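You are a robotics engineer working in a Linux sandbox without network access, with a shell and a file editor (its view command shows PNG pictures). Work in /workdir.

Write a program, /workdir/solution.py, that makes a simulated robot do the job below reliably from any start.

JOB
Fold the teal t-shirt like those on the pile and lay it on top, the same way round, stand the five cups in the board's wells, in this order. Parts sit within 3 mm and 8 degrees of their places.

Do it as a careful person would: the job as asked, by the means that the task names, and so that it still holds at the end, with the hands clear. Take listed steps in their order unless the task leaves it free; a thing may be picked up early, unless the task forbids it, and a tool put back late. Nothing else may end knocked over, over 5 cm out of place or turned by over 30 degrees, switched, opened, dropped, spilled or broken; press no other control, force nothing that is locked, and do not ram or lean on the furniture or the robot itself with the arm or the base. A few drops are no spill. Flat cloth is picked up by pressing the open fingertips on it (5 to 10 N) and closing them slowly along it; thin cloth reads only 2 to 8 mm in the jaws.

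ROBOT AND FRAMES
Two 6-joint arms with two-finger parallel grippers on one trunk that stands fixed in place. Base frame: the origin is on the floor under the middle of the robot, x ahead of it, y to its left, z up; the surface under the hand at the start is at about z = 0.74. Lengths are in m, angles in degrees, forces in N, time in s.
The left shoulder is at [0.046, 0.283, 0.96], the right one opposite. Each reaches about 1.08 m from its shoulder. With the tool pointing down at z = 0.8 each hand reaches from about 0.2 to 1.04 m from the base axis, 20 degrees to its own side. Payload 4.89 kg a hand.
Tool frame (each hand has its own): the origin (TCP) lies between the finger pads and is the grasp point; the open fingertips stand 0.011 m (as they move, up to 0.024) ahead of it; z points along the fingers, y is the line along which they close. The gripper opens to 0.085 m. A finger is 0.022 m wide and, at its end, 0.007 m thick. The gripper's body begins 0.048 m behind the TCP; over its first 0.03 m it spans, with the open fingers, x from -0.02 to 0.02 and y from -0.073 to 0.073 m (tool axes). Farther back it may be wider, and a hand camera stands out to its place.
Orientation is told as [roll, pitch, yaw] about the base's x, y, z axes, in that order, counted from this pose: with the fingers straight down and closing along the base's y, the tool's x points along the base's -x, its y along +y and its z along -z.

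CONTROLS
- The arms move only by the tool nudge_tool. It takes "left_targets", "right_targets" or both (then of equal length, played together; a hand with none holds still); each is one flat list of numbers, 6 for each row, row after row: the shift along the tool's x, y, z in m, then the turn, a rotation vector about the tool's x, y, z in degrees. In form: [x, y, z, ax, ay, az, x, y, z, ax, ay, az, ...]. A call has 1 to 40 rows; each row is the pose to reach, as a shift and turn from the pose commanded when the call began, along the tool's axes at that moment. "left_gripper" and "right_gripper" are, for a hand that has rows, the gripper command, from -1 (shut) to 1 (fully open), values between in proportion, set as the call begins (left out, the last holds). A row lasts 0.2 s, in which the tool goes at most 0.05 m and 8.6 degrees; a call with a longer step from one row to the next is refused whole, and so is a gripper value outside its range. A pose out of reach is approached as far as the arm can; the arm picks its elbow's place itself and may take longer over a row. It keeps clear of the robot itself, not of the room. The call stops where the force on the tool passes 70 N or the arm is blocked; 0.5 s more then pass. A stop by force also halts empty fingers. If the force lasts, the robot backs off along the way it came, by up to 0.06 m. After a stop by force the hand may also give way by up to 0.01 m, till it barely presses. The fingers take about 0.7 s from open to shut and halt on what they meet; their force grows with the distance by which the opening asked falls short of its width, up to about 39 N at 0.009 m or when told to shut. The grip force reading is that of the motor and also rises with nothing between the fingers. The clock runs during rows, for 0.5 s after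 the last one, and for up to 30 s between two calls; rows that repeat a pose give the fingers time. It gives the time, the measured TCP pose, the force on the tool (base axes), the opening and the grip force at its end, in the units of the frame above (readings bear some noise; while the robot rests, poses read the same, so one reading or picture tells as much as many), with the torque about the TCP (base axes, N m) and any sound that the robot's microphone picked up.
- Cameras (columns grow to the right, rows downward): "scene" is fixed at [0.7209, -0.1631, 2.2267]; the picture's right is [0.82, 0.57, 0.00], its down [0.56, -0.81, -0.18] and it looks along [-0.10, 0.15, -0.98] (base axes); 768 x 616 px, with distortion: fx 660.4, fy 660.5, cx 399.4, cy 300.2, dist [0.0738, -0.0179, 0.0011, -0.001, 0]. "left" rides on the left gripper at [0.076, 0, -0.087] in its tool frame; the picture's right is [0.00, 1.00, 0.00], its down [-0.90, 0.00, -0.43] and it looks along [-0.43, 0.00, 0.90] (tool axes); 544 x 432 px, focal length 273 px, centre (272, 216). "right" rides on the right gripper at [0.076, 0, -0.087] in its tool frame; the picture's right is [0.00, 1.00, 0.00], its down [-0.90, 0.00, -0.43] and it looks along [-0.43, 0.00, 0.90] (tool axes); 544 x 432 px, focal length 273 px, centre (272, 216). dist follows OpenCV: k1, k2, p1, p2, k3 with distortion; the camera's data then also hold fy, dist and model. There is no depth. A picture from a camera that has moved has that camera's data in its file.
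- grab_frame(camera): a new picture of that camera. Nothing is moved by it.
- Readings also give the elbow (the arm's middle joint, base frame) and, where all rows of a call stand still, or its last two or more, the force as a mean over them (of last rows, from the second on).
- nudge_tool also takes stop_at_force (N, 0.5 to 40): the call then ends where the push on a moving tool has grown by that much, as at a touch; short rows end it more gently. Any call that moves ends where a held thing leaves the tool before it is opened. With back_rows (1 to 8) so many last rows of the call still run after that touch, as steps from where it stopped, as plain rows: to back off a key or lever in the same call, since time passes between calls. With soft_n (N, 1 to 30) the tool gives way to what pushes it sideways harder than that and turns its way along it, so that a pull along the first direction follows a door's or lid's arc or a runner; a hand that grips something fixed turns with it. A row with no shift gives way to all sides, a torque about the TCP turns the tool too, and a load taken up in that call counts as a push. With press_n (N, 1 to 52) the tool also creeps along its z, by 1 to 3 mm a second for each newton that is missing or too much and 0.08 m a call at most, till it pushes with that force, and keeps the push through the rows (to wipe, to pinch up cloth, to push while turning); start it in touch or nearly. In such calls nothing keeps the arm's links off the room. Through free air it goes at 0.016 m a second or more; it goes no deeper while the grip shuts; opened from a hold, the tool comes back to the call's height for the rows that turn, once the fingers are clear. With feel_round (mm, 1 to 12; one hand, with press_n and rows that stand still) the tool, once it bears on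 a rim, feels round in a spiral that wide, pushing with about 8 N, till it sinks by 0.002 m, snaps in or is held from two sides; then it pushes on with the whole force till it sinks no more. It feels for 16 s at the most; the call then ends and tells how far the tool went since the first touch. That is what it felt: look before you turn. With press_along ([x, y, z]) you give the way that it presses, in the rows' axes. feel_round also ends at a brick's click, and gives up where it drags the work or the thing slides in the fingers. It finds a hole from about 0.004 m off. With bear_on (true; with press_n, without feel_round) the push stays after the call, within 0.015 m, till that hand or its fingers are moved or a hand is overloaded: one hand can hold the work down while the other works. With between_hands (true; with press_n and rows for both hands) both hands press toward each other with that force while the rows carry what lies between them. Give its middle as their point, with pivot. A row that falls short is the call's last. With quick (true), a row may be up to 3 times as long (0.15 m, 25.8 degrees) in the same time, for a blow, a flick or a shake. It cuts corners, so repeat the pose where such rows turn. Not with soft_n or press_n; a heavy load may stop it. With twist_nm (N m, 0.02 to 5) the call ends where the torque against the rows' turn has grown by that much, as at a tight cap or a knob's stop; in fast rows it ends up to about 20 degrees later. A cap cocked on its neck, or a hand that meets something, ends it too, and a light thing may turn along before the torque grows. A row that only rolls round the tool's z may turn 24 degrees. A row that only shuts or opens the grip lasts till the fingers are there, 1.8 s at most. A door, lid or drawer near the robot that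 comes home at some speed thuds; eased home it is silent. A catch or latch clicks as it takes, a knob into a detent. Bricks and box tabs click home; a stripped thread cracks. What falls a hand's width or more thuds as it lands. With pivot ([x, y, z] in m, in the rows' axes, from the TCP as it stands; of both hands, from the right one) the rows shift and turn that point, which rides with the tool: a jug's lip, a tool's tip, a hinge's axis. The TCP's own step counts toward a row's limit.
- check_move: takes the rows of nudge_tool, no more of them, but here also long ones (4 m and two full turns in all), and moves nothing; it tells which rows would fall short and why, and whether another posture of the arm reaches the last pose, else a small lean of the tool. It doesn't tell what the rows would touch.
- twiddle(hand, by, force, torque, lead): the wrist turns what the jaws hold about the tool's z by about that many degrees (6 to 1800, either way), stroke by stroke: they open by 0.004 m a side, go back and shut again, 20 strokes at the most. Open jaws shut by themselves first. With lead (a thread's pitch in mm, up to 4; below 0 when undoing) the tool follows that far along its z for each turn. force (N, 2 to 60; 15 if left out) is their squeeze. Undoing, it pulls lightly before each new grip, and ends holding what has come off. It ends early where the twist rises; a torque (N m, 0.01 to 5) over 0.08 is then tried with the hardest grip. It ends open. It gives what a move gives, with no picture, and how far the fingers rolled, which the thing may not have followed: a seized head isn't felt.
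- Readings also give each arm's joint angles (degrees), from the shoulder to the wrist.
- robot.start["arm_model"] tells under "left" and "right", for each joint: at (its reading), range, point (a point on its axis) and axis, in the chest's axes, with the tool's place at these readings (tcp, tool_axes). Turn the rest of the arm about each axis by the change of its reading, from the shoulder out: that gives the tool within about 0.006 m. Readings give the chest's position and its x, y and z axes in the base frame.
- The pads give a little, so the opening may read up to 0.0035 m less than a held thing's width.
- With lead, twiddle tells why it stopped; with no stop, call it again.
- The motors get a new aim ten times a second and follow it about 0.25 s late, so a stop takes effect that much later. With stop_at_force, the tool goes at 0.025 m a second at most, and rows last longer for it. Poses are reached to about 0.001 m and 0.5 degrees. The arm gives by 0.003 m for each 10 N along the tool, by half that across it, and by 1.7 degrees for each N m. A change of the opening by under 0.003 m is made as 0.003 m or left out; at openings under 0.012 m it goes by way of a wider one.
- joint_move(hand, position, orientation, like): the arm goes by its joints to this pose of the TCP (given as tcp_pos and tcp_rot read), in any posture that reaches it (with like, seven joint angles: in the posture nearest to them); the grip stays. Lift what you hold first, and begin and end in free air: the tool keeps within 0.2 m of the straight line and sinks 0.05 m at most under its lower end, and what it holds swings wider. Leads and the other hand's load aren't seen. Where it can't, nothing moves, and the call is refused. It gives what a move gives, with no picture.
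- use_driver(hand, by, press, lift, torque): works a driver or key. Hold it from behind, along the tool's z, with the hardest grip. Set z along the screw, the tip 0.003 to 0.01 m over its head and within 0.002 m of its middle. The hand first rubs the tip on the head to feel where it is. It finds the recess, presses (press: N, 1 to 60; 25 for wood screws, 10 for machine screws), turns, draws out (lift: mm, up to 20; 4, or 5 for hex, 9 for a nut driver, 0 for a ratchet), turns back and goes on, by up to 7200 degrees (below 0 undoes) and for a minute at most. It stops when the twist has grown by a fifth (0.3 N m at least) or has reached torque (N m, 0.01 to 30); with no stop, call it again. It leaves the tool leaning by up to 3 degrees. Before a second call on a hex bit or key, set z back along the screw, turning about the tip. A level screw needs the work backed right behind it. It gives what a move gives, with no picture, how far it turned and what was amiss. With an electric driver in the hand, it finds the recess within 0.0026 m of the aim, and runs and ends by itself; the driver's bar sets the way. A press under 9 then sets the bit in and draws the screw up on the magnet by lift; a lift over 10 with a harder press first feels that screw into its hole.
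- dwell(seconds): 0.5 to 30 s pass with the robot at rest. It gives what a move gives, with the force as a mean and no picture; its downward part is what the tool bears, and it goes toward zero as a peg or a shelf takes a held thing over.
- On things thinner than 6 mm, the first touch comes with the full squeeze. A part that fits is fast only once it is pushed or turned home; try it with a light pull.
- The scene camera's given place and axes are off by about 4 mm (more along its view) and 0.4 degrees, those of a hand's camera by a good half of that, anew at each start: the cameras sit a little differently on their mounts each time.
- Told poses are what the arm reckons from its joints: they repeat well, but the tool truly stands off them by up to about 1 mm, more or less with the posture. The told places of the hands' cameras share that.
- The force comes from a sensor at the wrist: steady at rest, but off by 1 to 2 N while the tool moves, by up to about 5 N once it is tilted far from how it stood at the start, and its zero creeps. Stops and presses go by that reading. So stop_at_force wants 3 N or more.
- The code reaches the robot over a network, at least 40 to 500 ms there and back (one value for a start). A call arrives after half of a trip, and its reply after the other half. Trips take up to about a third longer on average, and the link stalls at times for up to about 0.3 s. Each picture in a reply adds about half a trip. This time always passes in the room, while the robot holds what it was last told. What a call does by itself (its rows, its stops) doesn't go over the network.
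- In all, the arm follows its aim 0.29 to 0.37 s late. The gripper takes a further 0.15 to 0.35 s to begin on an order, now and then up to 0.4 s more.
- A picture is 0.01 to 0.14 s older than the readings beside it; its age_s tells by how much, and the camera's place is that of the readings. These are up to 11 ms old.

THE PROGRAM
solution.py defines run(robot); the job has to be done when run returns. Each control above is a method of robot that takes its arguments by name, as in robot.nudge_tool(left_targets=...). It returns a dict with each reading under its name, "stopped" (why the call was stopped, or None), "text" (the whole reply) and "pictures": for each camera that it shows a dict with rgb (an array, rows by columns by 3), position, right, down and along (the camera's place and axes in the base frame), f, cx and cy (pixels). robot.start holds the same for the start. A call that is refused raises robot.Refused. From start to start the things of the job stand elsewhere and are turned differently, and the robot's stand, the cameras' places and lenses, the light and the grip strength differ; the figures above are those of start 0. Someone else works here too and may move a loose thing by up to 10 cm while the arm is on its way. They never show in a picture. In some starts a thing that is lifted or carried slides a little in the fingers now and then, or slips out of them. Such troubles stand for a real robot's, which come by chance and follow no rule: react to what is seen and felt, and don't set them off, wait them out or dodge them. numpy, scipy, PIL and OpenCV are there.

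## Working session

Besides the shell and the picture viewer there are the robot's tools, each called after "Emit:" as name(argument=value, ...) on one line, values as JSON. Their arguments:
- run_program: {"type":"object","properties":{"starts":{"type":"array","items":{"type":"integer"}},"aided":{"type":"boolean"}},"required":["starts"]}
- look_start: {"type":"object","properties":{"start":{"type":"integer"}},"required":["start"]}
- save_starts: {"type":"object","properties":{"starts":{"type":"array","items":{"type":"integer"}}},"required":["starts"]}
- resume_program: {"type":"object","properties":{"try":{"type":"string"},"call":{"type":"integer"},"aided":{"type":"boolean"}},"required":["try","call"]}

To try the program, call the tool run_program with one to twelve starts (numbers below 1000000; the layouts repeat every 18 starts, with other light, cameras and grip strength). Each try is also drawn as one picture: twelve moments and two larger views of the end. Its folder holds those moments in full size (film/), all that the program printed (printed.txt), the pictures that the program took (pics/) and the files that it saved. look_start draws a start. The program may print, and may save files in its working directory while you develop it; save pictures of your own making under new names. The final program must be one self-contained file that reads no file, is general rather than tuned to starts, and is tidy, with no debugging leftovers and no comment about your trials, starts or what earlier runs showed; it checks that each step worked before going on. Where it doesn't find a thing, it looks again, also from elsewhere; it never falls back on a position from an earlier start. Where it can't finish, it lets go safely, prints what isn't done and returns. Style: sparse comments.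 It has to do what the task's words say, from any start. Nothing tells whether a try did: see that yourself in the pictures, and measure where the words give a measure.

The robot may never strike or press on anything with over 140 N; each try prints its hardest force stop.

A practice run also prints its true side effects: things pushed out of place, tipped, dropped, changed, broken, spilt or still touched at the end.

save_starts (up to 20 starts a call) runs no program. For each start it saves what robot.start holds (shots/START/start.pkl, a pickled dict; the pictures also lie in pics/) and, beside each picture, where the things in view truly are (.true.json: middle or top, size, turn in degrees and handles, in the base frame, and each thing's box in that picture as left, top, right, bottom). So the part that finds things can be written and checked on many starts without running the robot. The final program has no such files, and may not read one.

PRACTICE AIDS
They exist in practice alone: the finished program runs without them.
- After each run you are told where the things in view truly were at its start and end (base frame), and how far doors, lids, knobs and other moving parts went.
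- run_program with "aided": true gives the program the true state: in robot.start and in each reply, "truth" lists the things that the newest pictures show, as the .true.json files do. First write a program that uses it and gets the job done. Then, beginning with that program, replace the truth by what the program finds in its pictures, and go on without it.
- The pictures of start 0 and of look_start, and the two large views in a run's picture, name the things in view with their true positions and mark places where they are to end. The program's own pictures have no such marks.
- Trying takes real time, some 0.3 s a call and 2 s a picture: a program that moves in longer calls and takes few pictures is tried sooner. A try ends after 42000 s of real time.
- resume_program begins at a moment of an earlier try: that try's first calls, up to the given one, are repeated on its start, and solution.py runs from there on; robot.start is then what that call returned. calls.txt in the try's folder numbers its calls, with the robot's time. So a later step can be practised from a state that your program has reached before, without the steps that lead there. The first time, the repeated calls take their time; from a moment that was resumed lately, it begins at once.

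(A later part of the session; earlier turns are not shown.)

View /workdir/v/m0.jpg

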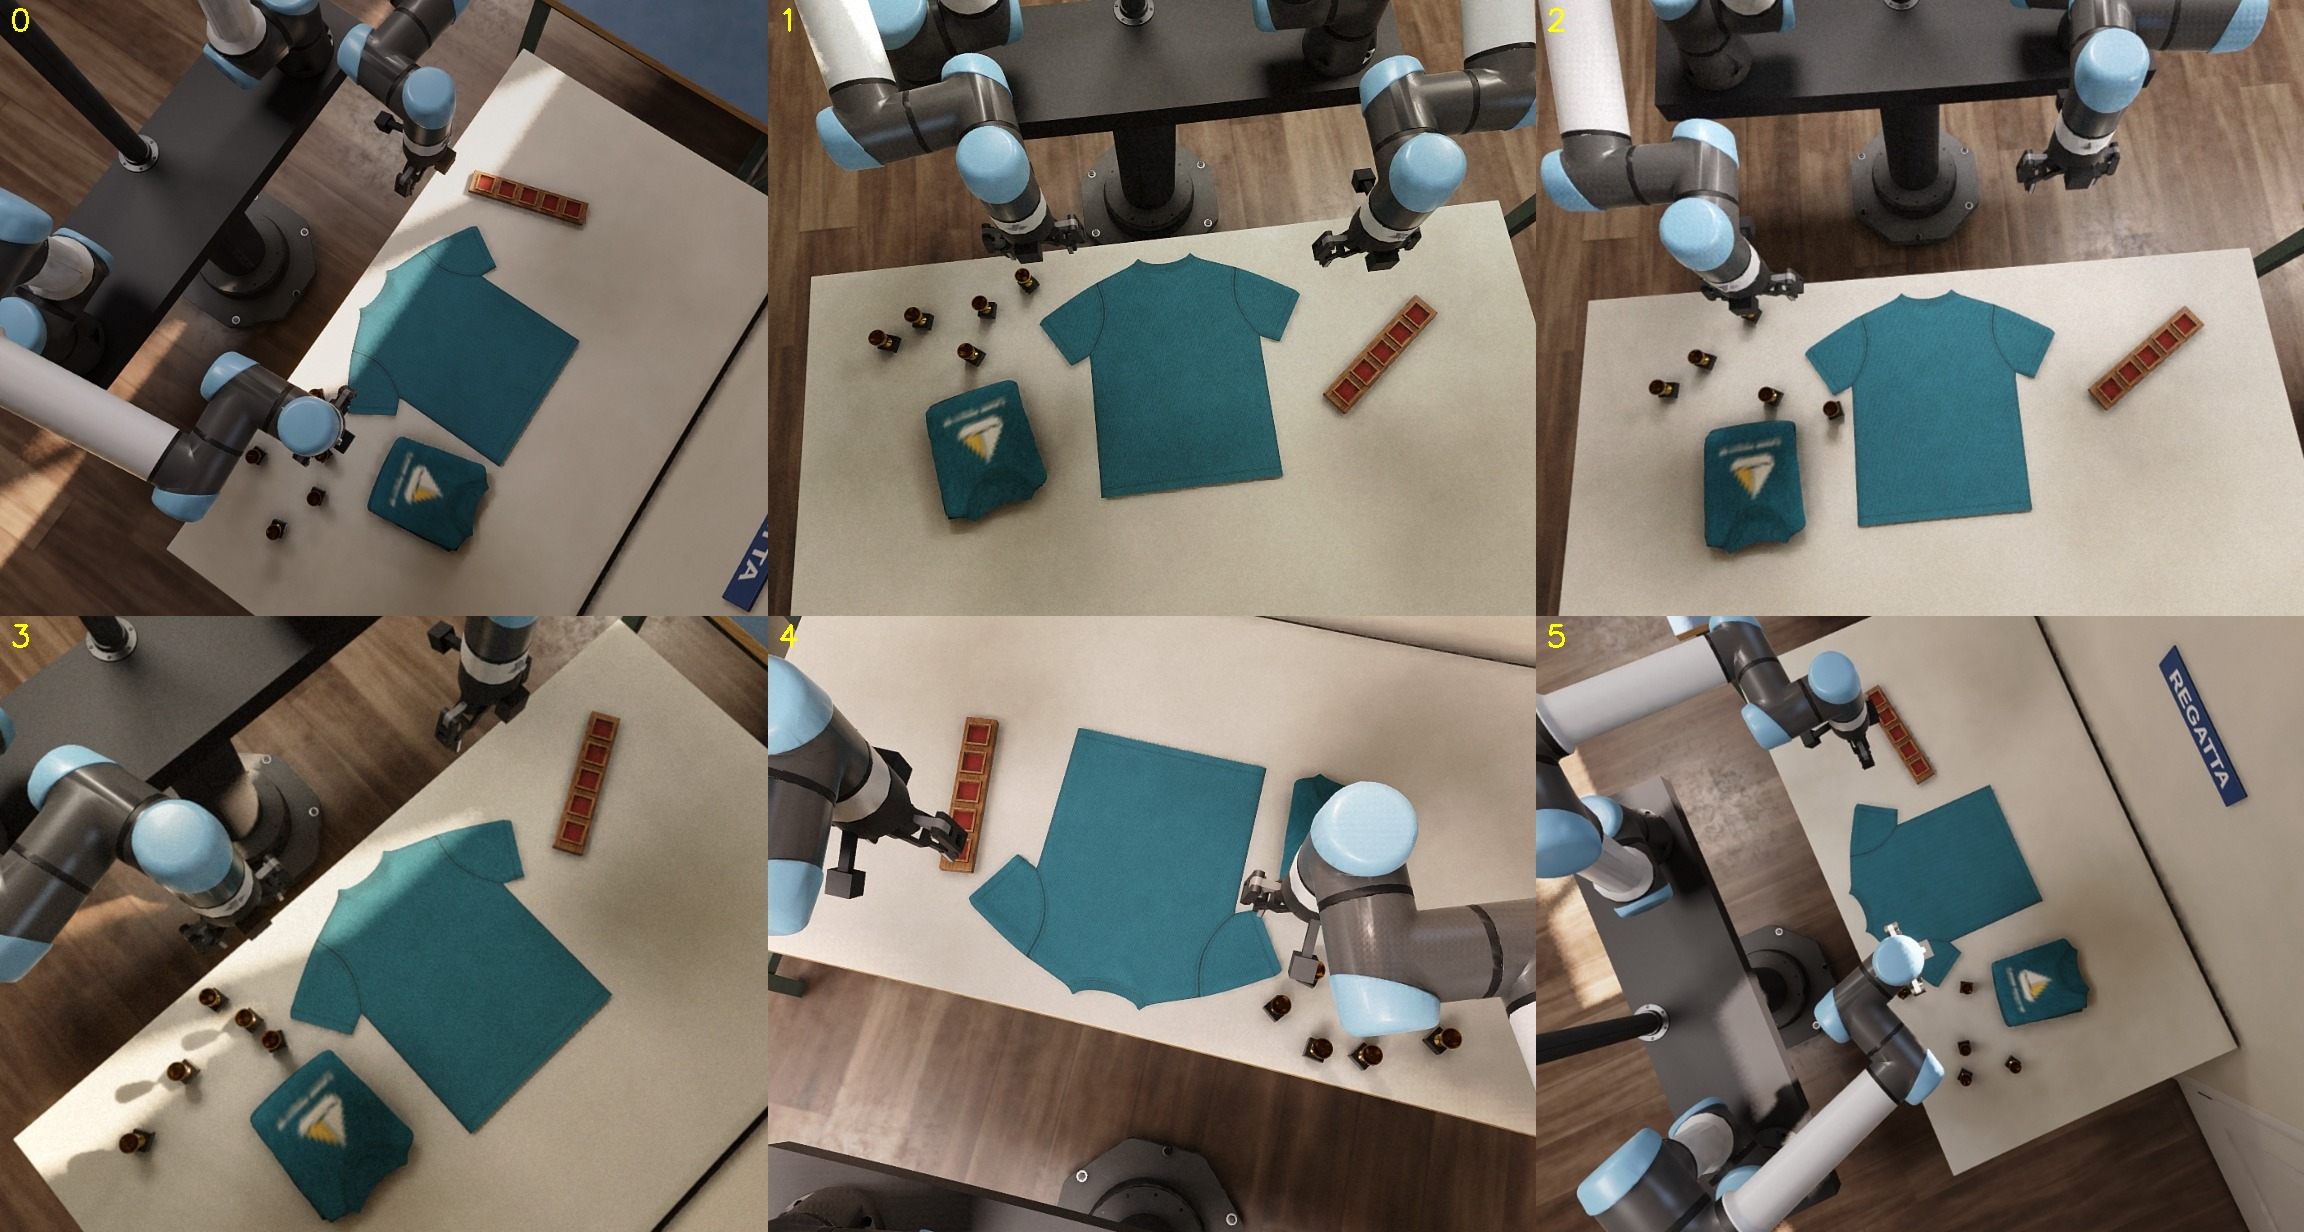

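View /workdir/v/m1.jpg

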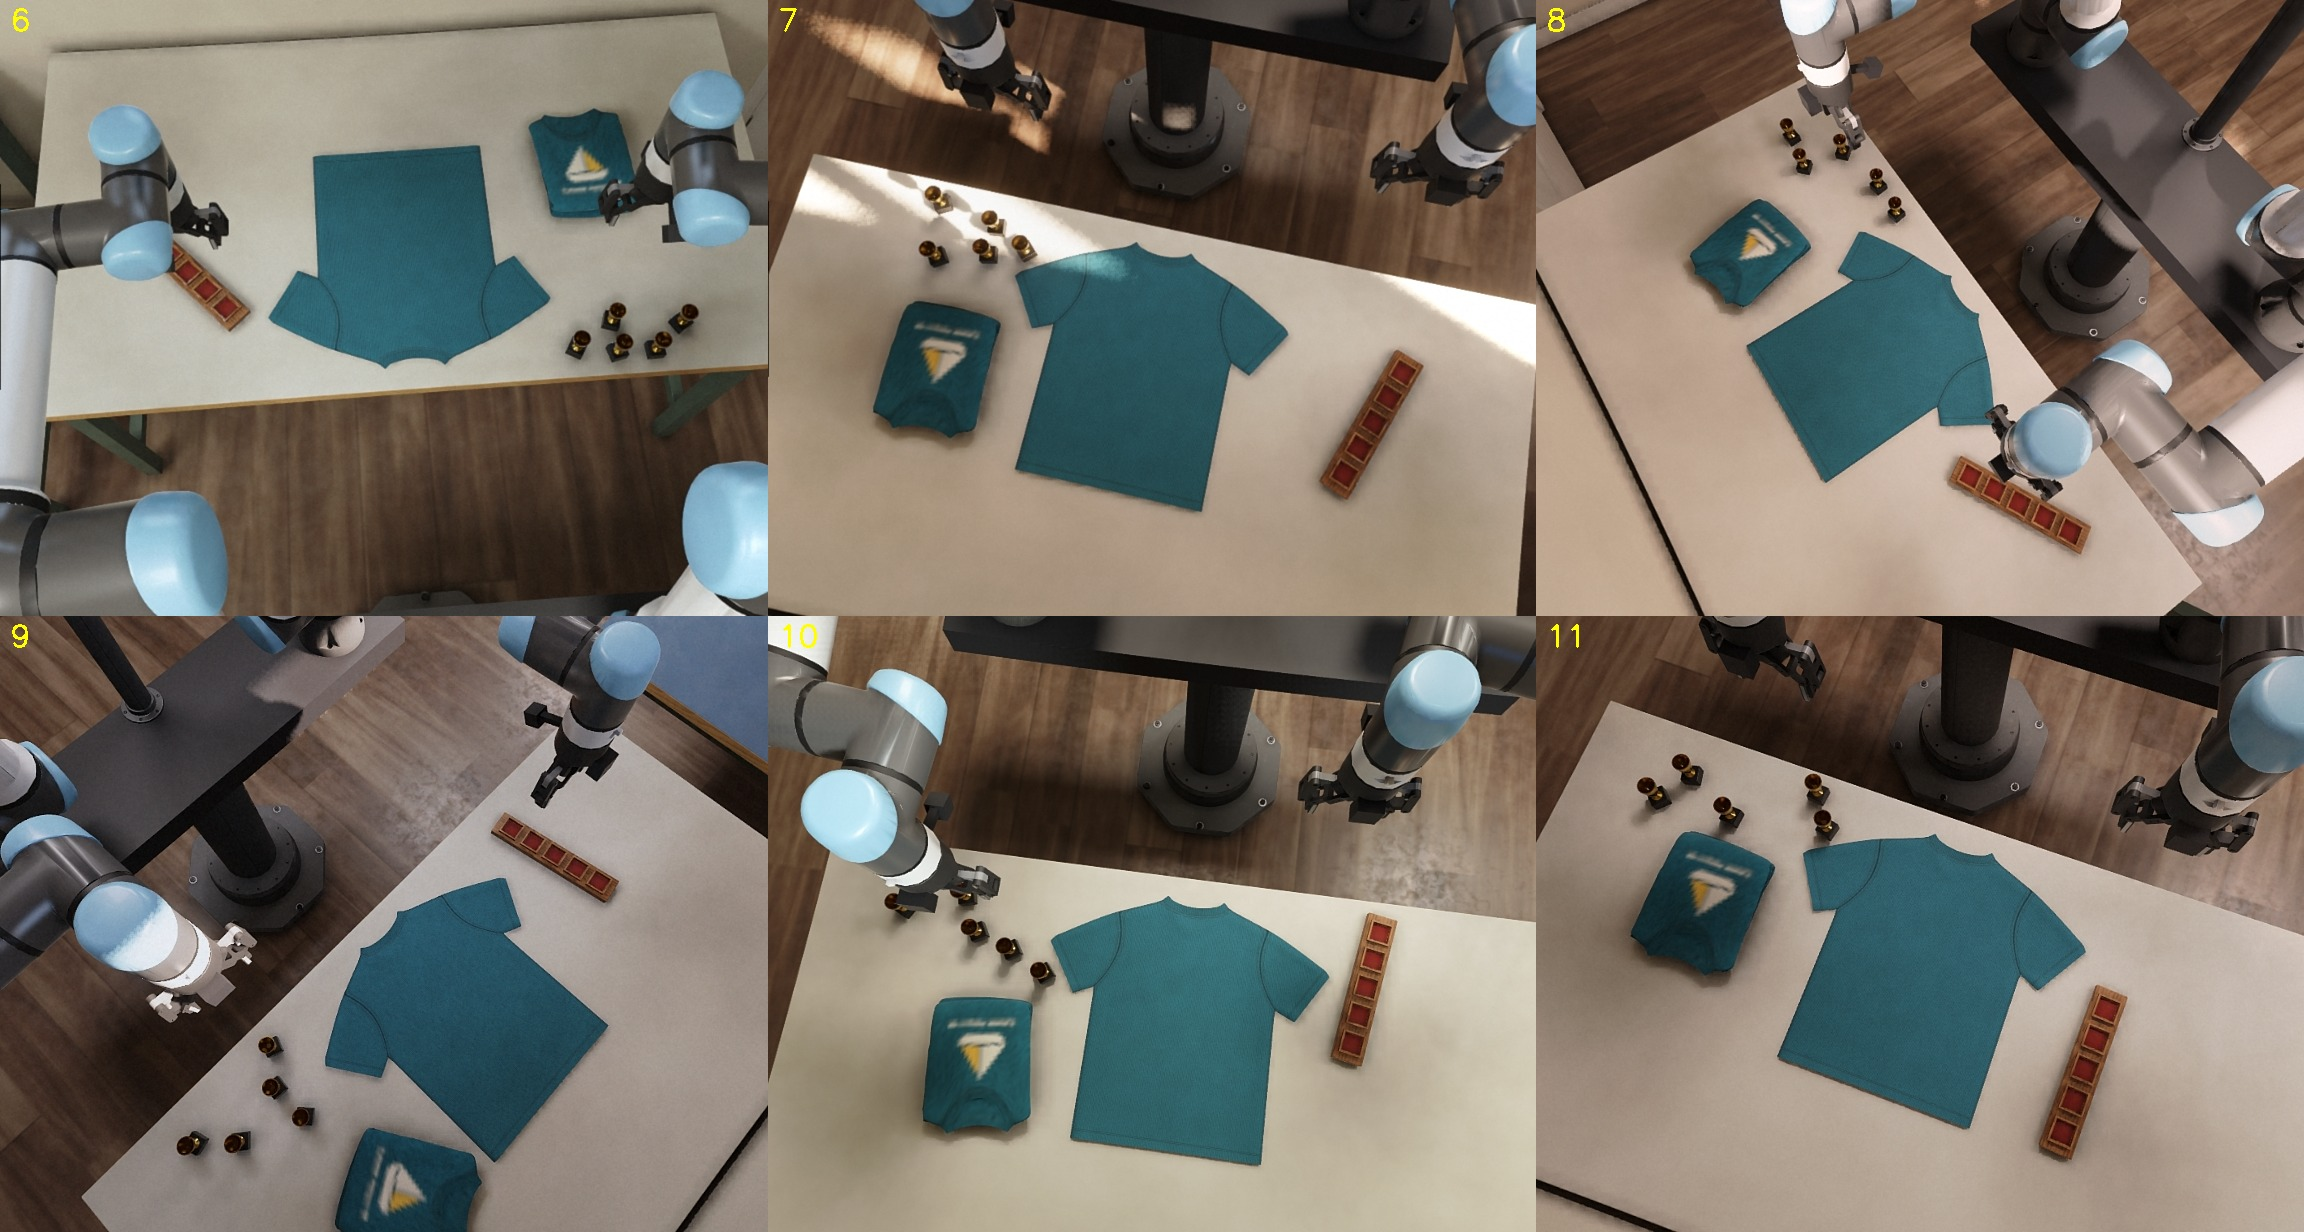

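View /workdir/v/m2.jpg

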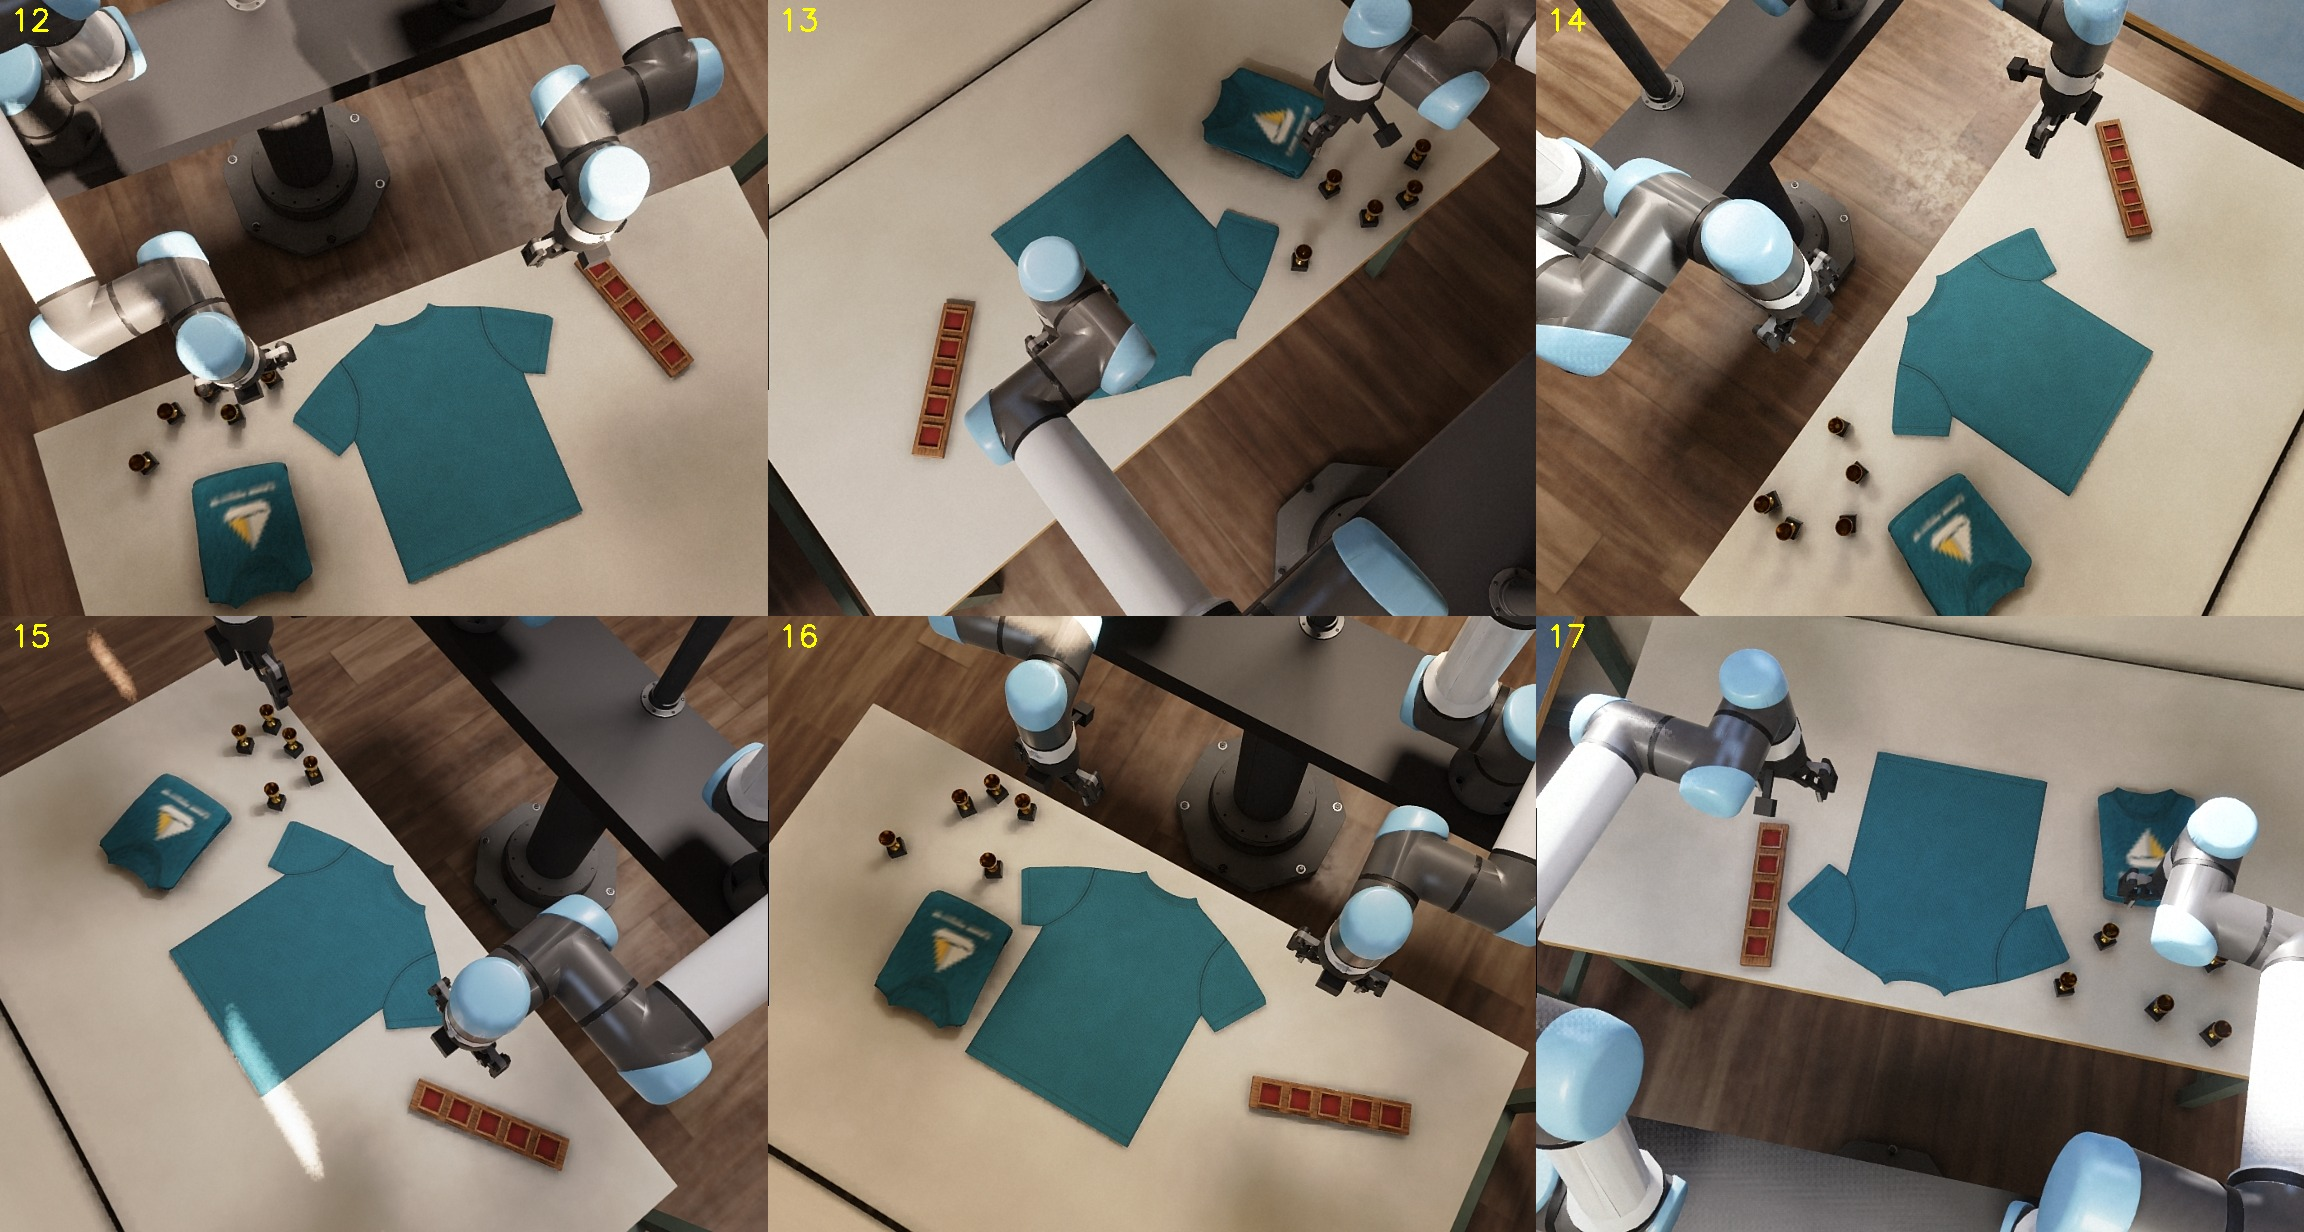

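```bash
cd /workdir; python3 -c "
import json,pickle
for i in range(18):
    T={}
    for c in ('scene','left','right'):
        for t in json.load(open(f'shots/{i}/pics/000_{c}.true.json'))['things']:
            T[(t['name'],tuple(t['centre']))]=t
    d=pickle.load(open(f'shots/{i}/start.pkl','rb'))
    print('==',i,d['left_tcp_pos'],d['left_tcp_rot'],d['right_tcp_pos'],d['right_tcp_rot'],d['chest position'],d['pictures']['scene']['position'])
    cups=[]
    for k,t in sorted(T.items()):
        if t['name']=='prize cup': cups.append((t['centre'][0],t['centre'][1],t['yaw']));sz=t['size']
        elif t['name']=='teal t-shirt': print('  shirt',t['centre'],t['own_corners'],t['neck'])
        else: print('  ',t['name'][:6],t['centre'],t['size'],t['yaw'])
    print('  ',cups,sz)
"
```

```text
== 0 [0.5075, 0.2383, 1.0662] [0.0, 0.0, 0.0] [0.6323, -0.237, 1.0474] [0.0, 0.0, -0.1] [0.0002, 0.0001, 0.9601] [ 0.7209 -0.1631  2.2267]
   folded [0.866, -0.248, 0.75] [0.189, 0.229, 0.021] -80.0
   folded [0.87, -0.241, 0.771] [0.189, 0.229, 0.021] -78.0
   prize  [0.689, 0.433, 0.75] [0.054, 0.275, 0.02] -73.0
  shirt [0.734, 0.05, 0.742] [[0.966, 0.216, 0.742], [0.965, -0.117, 0.742], [0.619, -0.203, 0.743], [0.619, 0.302, 0.743]] [0.531, 0.05, 0.742]
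   [(0.52, -0.391, -89.0), (0.553, -0.217, 48.0), (0.635, -0.308, -105.0), (0.644, -0.486, -74.0), (0.674, -0.387, 13.0)] [0.03, 0.03, 0.062]
== 1 [0.5955, 0.2881, 0.9997] [-0.2, 0.0, 0.0] [0.5228, -0.2024, 0.9922] [-0.1, 0.1, -0.1] [0.0001, -0.0001, 0.96] [ 0.8829 -0.0422  1.8915]
   folded [0.803, -0.37, 0.75] [0.189, 0.229, 0.021] -79.0
   folded [0.807, -0.363, 0.771] [0.189, 0.229, 0.021] -77.0
   prize  [0.714, 0.39, 0.75] [0.054, 0.275, 0.02] -142.0
  shirt [0.684, 0.0, 0.742] [[0.916, 0.166, 0.742], [0.915, -0.167, 0.742], [0.569, -0.253, 0.743], [0.569, 0.252, 0.743]] [0.481, 0.0, 0.742]
   [(0.494, -0.275, -141.0), (0.54, -0.357, -99.0), (0.547, -0.48, -103.0), (0.583, -0.543, -109.0), (0.628, -0.385, 145.0)] [0.03, 0.03, 0.062]
== 2 [0.5503, 0.2218, 1.0768] [0.0, 0.0, -0.1] [0.6745, -0.2728, 0.9949] [-0.1, -0.1, 0.0] [0.0001, -0.0001, 0.96] [ 0.9529 -0.0135  1.9095]
   folded [0.969, -0.36, 0.75] [0.189, 0.229, 0.021] -89.0
   folded [0.974, -0.354, 0.771] [0.189, 0.229, 0.021] -86.0
   prize  [0.794, 0.436, 0.75] [0.054, 0.275, 0.02] 35.0
  shirt [0.834, 0.0, 0.742] [[1.066, 0.166, 0.742], [1.065, -0.167, 0.742], [0.719, -0.253, 0.743], [0.719, 0.252, 0.743]] [0.631, 0.0, 0.742]
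   [(0.636, -0.365, -117.0), (0.726, -0.456, 159.0), (0.778, -0.526, -95.0), (0.811, -0.323, -117.0), (0.849, -0.201, 105.0)] [0.03, 0.03, 0.062]
== 3 [0.5446, 0.2581, 1.0445] [0.0, 0.0, 0.0] [0.5404, -0.1484, 1.04] [0.0, 0.0, 0.0] [-0.0002, 0.0002, 0.9599] [ 0.8179 -0.1478  1.905 ]
   folded [0.812, -0.28, 0.75] [0.189, 0.229, 0.021] -92.0
   folded [0.817, -0.274, 0.771] [0.189, 0.229, 0.021] -89.0
   prize  [0.67, 0.46, 0.75] [0.054, 0.275, 0.02] -150.0
  shirt [0.734, 0.05, 0.742] [[0.966, 0.216, 0.742], [0.965, -0.117, 0.742], [0.619, -0.203, 0.743], [0.619, 0.302, 0.743]] [0.531, 0.05, 0.742]
   [(0.523, -0.281, -171.0), (0.58, -0.388, 98.0), (0.588, -0.26, -173.0), (0.615, -0.503, 32.0), (0.642, -0.251, -22.0)] [0.03, 0.03, 0.062]
== 4 [0.5591, 0.3668, 1.0838] [0.0, 0.0, 0.0] [0.5906, -0.083, 1.031] [0.1, 0.0, 0.1] [0.0001, -0.0003, 0.9599] [0.3662 0.0148 1.8133]
   folded [0.797, -0.163, 0.75] [0.189, 0.229, 0.021] -93.0
   folded [0.803, -0.157, 0.771] [0.189, 0.229, 0.021] -90.0
   prize  [0.753, 0.46, 0.75] [0.054, 0.275, 0.02] -82.0
  shirt [0.684, 0.15, 0.742] [[0.916, 0.316, 0.742], [0.915, -0.017, 0.742], [0.569, -0.103, 0.743], [0.569, 0.402, 0.743]] [0.481, 0.15, 0.742]
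   [(0.468, -0.182, 82.0), (0.476, -0.253, 55.0), (0.516, -0.112, -128.0), (0.527, -0.358, -125.0), (0.579, -0.151, -104.0)] [0.03, 0.03, 0.062]
== 5 [0.6355, 0.3316, 1.0768] [-0.1, 0.0, 0.0] [0.5487, -0.1152, 1.0799] [0.0, 0.0, 0.0] [0.0001, -0.0, 0.9599] [ 0.6011 -0.13    2.2846]
   prize  [0.749, 0.432, 0.75] [0.054, 0.275, 0.02] -172.0
  shirt [0.684, 0.05, 0.742] [[0.916, 0.216, 0.742], [0.915, -0.117, 0.742], [0.569, -0.203, 0.743], [0.569, 0.302, 0.743]] [0.481, 0.05, 0.742]
   [(0.494, -0.184, -74.0), (0.55, -0.438, 40.0), (0.578, -0.373, -13.0), (0.643, -0.239, 59.0), (0.672, -0.459, -148.0)] [0.03, 0.03, 0.062]
== 6 [0.684, 0.3389, 1.0535] [0.0, -0.1, 0.0] [0.6715, -0.342, 1.0641] [0.0, 0.0, 0.0] [-0.0, -0.0001, 0.9599] [0.1108 0.0584 2.1609]
   folded [0.949, -0.365, 0.75] [0.189, 0.229, 0.021] -89.0
   folded [0.954, -0.358, 0.771] [0.189, 0.229, 0.021] -86.0
   prize  [0.776, 0.404, 0.75] [0.054, 0.275, 0.02] -47.0
  shirt [0.784, 0.0, 0.742] [[1.016, 0.166, 0.742], [1.015, -0.167, 0.742], [0.669, -0.253, 0.743], [0.669, 0.252, 0.743]] [0.581, 0.0, 0.742]
   [(0.564, -0.429, -89.0), (0.565, -0.362, -77.0), (0.576, -0.291, 149.0), (0.611, -0.485, 120.0), (0.623, -0.361, -108.0)] [0.03, 0.03, 0.062]
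== 7 [0.5668, 0.4412, 1.0838] [0.0, 0.0, 0.0] [0.5391, -0.1537, 1.0327] [0.0, 0.0, -0.1] [0.0, -0.0002, 0.9603] [0.9631 0.1884 1.8869]
   prize  [0.853, 0.529, 0.75] [0.054, 0.275, 0.02] 69.0
  shirt [0.834, 0.1, 0.742] [[1.066, 0.266, 0.742], [1.065, -0.067, 0.742], [0.719, -0.153, 0.743], [0.719, 0.352, 0.743]] [0.631, 0.1, 0.742]
   [(0.623, -0.328, -61.0), (0.646, -0.216, -173.0), (0.68, -0.151, 133.0), (0.701, -0.217, -168.0), (0.726, -0.307, -147.0)] [0.03, 0.03, 0.062]
== 8 [0.7099, 0.3211, 1.0023] [0.0, 0.0, -0.1] [0.6278, -0.3358, 1.0063] [0.0, 0.0, 0.0] [0.0001, -0.0001, 0.96] [0.8382 0.2882 1.8811]
   folded [0.905, -0.345, 0.75] [0.189, 0.229, 0.021] -79.0
   folded [0.909, -0.338, 0.771] [0.189, 0.229, 0.021] -77.0
   prize  [0.725, 0.406, 0.75] [0.054, 0.275, 0.02] -151.0
  shirt [0.784, 0.0, 0.742] [[1.016, 0.166, 0.742], [1.015, -0.167, 0.742], [0.669, -0.253, 0.743], [0.669, 0.252, 0.743]] [0.581, 0.0, 0.742]
   [(0.58, -0.332, -172.0), (0.584, -0.248, -170.0), (0.602, -0.455, -138.0), (0.682, -0.558, -84.0), (0.698, -0.472, -135.0)] [0.03, 0.03, 0.062]
== 9 [0.7179, 0.3361, 1.0195] [0.0, 0.0, 0.0] [0.577, -0.2638, 1.0698] [0.0, 0.1, -0.1] [0.0001, -0.0001, 0.9599] [ 0.8623 -0.1955  1.8666]
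   prize  [0.77, 0.364, 0.75] [0.054, 0.275, 0.02] -82.0
  shirt [0.834, 0.0, 0.742] [[1.066, 0.166, 0.742], [1.065, -0.167, 0.742], [0.719, -0.253, 0.743], [0.719, 0.252, 0.743]] [0.631, 0.0, 0.742]
   [(0.632, -0.304, 161.0), (0.656, -0.508, -165.0), (0.691, -0.348, -95.0), (0.712, -0.452, 139.0), (0.765, -0.346, -140.0)] [0.03, 0.03, 0.062]
== 10 [0.5292, 0.1847, 1.0497] [0.0, 0.0, 0.0] [0.7093, -0.3443, 1.0296] [-0.3, -0.1, -0.1] [-0.0001, 0.0, 0.96] [ 0.8762 -0.0207  1.8566]
   folded [0.958, -0.344, 0.75] [0.189, 0.229, 0.021] -85.0
   folded [0.963, -0.337, 0.771] [0.189, 0.229, 0.021] -82.0
   prize  [0.74, 0.323, 0.75] [0.054, 0.275, 0.02] 80.0
  shirt [0.834, 0.0, 0.742] [[1.066, 0.166, 0.742], [1.065, -0.167, 0.742], [0.719, -0.253, 0.743], [0.719, 0.252, 0.743]] [0.631, 0.0, 0.742]
   [(0.667, -0.425, 104.0), (0.703, -0.533, 61.0), (0.731, -0.393, 120.0), (0.756, -0.326, -58.0), (0.791, -0.259, 129.0)] [0.03, 0.03, 0.062]
== 11 [0.5885, 0.3997, 1.0846] [0.0, 0.0, 0.0] [0.5444, -0.134, 1.0634] [-0.1, 0.0, 0.1] [-0.0, -0.0001, 0.96] [0.9339 0.2303 1.8328]
   folded [0.818, -0.23, 0.75] [0.189, 0.229, 0.021] -93.0
   folded [0.823, -0.224, 0.771] [0.189, 0.229, 0.021] -90.0
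   prize  [0.865, 0.461, 0.75] [0.054, 0.275, 0.02] -93.0
  shirt [0.784, 0.15, 0.742] [[1.016, 0.316, 0.742], [1.015, -0.017, 0.742], [0.669, -0.103, 0.743], [0.669, 0.402, 0.743]] [0.581, 0.15, 0.742]
   [(0.568, -0.124, -5.0), (0.612, -0.347, 14.0), (0.623, -0.085, -12.0), (0.659, -0.251, 86.0), (0.671, -0.383, -135.0)] [0.03, 0.03, 0.062]
== 12 [0.674, 0.288, 1.0707] [0.0, 0.0, 0.0] [0.6647, -0.2176, 0.9961] [0.0, 0.0, 0.0] [0.0, 0.0001, 0.9598] [ 0.889  -0.063   2.2257]
   folded [0.881, -0.345, 0.75] [0.189, 0.229, 0.021] -100.0
   folded [0.887, -0.34, 0.771] [0.189, 0.229, 0.021] -98.0
   prize  [0.77, 0.452, 0.75] [0.054, 0.275, 0.02] 106.0
  shirt [0.834, 0.05, 0.742] [[1.066, 0.216, 0.742], [1.065, -0.117, 0.742], [0.719, -0.203, 0.743], [0.719, 0.302, 0.743]] [0.631, 0.05, 0.742]
   [(0.622, -0.333, -151.0), (0.635, -0.404, -166.0), (0.641, -0.218, 16.0), (0.678, -0.303, 93.0), (0.701, -0.475, 112.0)] [0.03, 0.03, 0.062]
== 13 [0.6299, 0.2867, 1.0173] [-0.1, 0.0, 0.0] [0.6203, -0.2201, 1.0415] [0.0, 0.1, 0.0] [0.0001, 0.0001, 0.96] [0.2832 0.3965 2.1964]
   folded [0.803, -0.287, 0.75] [0.189, 0.229, 0.021] -67.0
   folded [0.806, -0.279, 0.771] [0.189, 0.229, 0.021] -64.0
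   prize  [0.792, 0.492, 0.75] [0.054, 0.275, 0.02] -137.0
  shirt [0.734, 0.1, 0.742] [[0.966, 0.266, 0.742], [0.965, -0.067, 0.742], [0.619, -0.153, 0.743], [0.619, 0.352, 0.743]] [0.531, 0.1, 0.742]
   [(0.513, -0.382, -13.0), (0.531, -0.299, -127.0), (0.549, -0.14, 135.0), (0.563, -0.453, 107.0), (0.624, -0.285, -11.0)] [0.03, 0.03, 0.062]
== 14 [0.6821, 0.2474, 1.0257] [0.0, 0.0, 0.0] [0.5525, -0.2372, 1.0865] [-0.1, -0.1, -0.1] [0.0001, 0.0, 0.9602] [ 0.8193 -0.3053  1.8898]
   prize  [0.825, 0.417, 0.75] [0.054, 0.275, 0.02] -136.0
  shirt [0.834, -0.05, 0.742] [[1.066, 0.116, 0.742], [1.065, -0.217, 0.742], [0.719, -0.303, 0.743], [0.719, 0.202, 0.743]] [0.631, -0.05, 0.742]
   [(0.609, -0.536, -117.0), (0.635, -0.357, -172.0), (0.669, -0.548, -170.0), (0.712, -0.405, -97.0), (0.751, -0.486, -144.0)] [0.03, 0.03, 0.062]
== 15 [0.6942, 0.3016, 0.9848] [0.0, 0.0, 0.0] [0.6245, -0.3005, 1.082] [-0.1, -0.1, 0.0] [-0.0001, 0.0001, 0.96] [0.8292 0.3362 1.8554]
   folded [0.893, -0.381, 0.75] [0.189, 0.229, 0.021] -72.0
   folded [0.896, -0.373, 0.771] [0.189, 0.229, 0.021] -70.0
   prize  [0.721, 0.438, 0.75] [0.054, 0.275, 0.02] -148.0
  shirt [0.784, 0.0, 0.742] [[1.016, 0.166, 0.742], [1.015, -0.167, 0.742], [0.669, -0.253, 0.743], [0.669, 0.252, 0.743]] [0.581, 0.0, 0.742]
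   [(0.578, -0.396, -75.0), (0.58, -0.315, 79.0), (0.585, -0.471, -57.0), (0.657, -0.463, -136.0), (0.677, -0.311, -143.0)] [0.03, 0.03, 0.062]
== 16 [0.5947, 0.3136, 1.0354] [0.0, 0.0, 0.0] [0.5278, -0.1896, 1.0097] [0.0, 0.0, 0.0] [0.0001, 0.0001, 0.9599] [0.9249 0.2284 2.2351]
   folded [0.842, -0.288, 0.75] [0.189, 0.229, 0.021] -88.0
   folded [0.847, -0.281, 0.771] [0.189, 0.229, 0.021] -86.0
   prize  [0.732, 0.436, 0.75] [0.054, 0.275, 0.02] 20.0
  shirt [0.734, 0.0, 0.742] [[0.966, 0.166, 0.742], [0.965, -0.167, 0.742], [0.619, -0.253, 0.743], [0.619, 0.252, 0.743]] [0.531, 0.0, 0.742]
   [(0.52, -0.38, 165.0), (0.525, -0.31, 110.0), (0.574, -0.416, 143.0), (0.654, -0.303, 30.0), (0.708, -0.485, -41.0)] [0.03, 0.03, 0.062]
== 17 [0.6664, 0.2009, 1.0345] [0.0, -0.1, 0.0] [0.6059, -0.38, 0.9868] [0.0, 0.0, 0.0] [0.0001, -0.0, 0.9599] [ 0.1332 -0.1241  2.166 ]
   folded [0.805, -0.398, 0.75] [0.189, 0.229, 0.021] -84.0
   folded [0.81, -0.391, 0.771] [0.189, 0.229, 0.021] -81.0
   prize  [0.585, 0.278, 0.75] [0.054, 0.275, 0.02] -83.0
  shirt [0.679, -0.026, 0.742] [[0.911, 0.139, 0.742], [0.91, -0.194, 0.742], [0.563, -0.278, 0.743], [0.565, 0.227, 0.743]] [0.476, -0.025, 0.742]
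   [(0.482, -0.542, -41.0), (0.507, -0.446, -126.0), (0.515, -0.282, -70.0), (0.613, -0.532, 125.0), (0.616, -0.341, 124.0)] [0.03, 0.03, 0.062]
```

Emit:
look_start(start=10)

```text
time_s: 0.0
left_tcp_pos: [0.5292, 0.1847, 1.0497]
left_tcp_rot: [0.0, 0.0, 0.0]
left_ft_force: [0.0, 0.0, 0.0]
left_ft_torque: [0.0, 0.0, 0.0]
left_gripper_width: 0.0851
left_grasp_force: 0.1
left_joint angles: [11.8, 3.6, 0.0, 100.0, 103.6, 90.0, 11.8]
left_elbow: [0.0851, 0.4081, 1.3841]
right_tcp_pos: [0.7093, -0.3443, 1.0296]
right_tcp_rot: [-0.3, -0.1, -0.1]
right_ft_force: [0.0, 0.0, 0.0]
right_ft_torque: [0.0, 0.0, 0.0]
right_gripper_width: 0.0851
right_grasp_force: 0.0
right_joint angles: [-5.1, 21.6, 0.0, 80.8, 102.5, 90.3, -5.0]
right_elbow: [0.2161, -0.427, 1.355]
chest position: [-0.0001, 0.0, 0.96]
chest axes: [[1.0, -0.0002, 0.0], [0.0002, 1.0, 0.0], [0.0, 0.0, 1.0]]
pictures: runs/002_start10/pics/000_scene.png, runs/002_start10/pics/000_right.png, runs/002_start10/pics/000_left.png
```

```bash
cd /workdir; python3 -c "
import cv2,numpy as np
a=cv2.imread('shots/10/pics/000_right.png');b=cv2.imread('shots/1/pics/000_right.png');c=cv2.imread('shots/15/pics/000_left.png');d=cv2.imread('shots/17/pics/000_right.png')
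m=np.vstack([np.hstack([a,b]),np.hstack([c,d])])
cv2.imwrite('v/a.jpg',cv2.resize(m,None,fx=1.6,fy=1.6,interpolation=cv2.INTER_CUBIC),[1,92])
"
```

```text
(no output)
```

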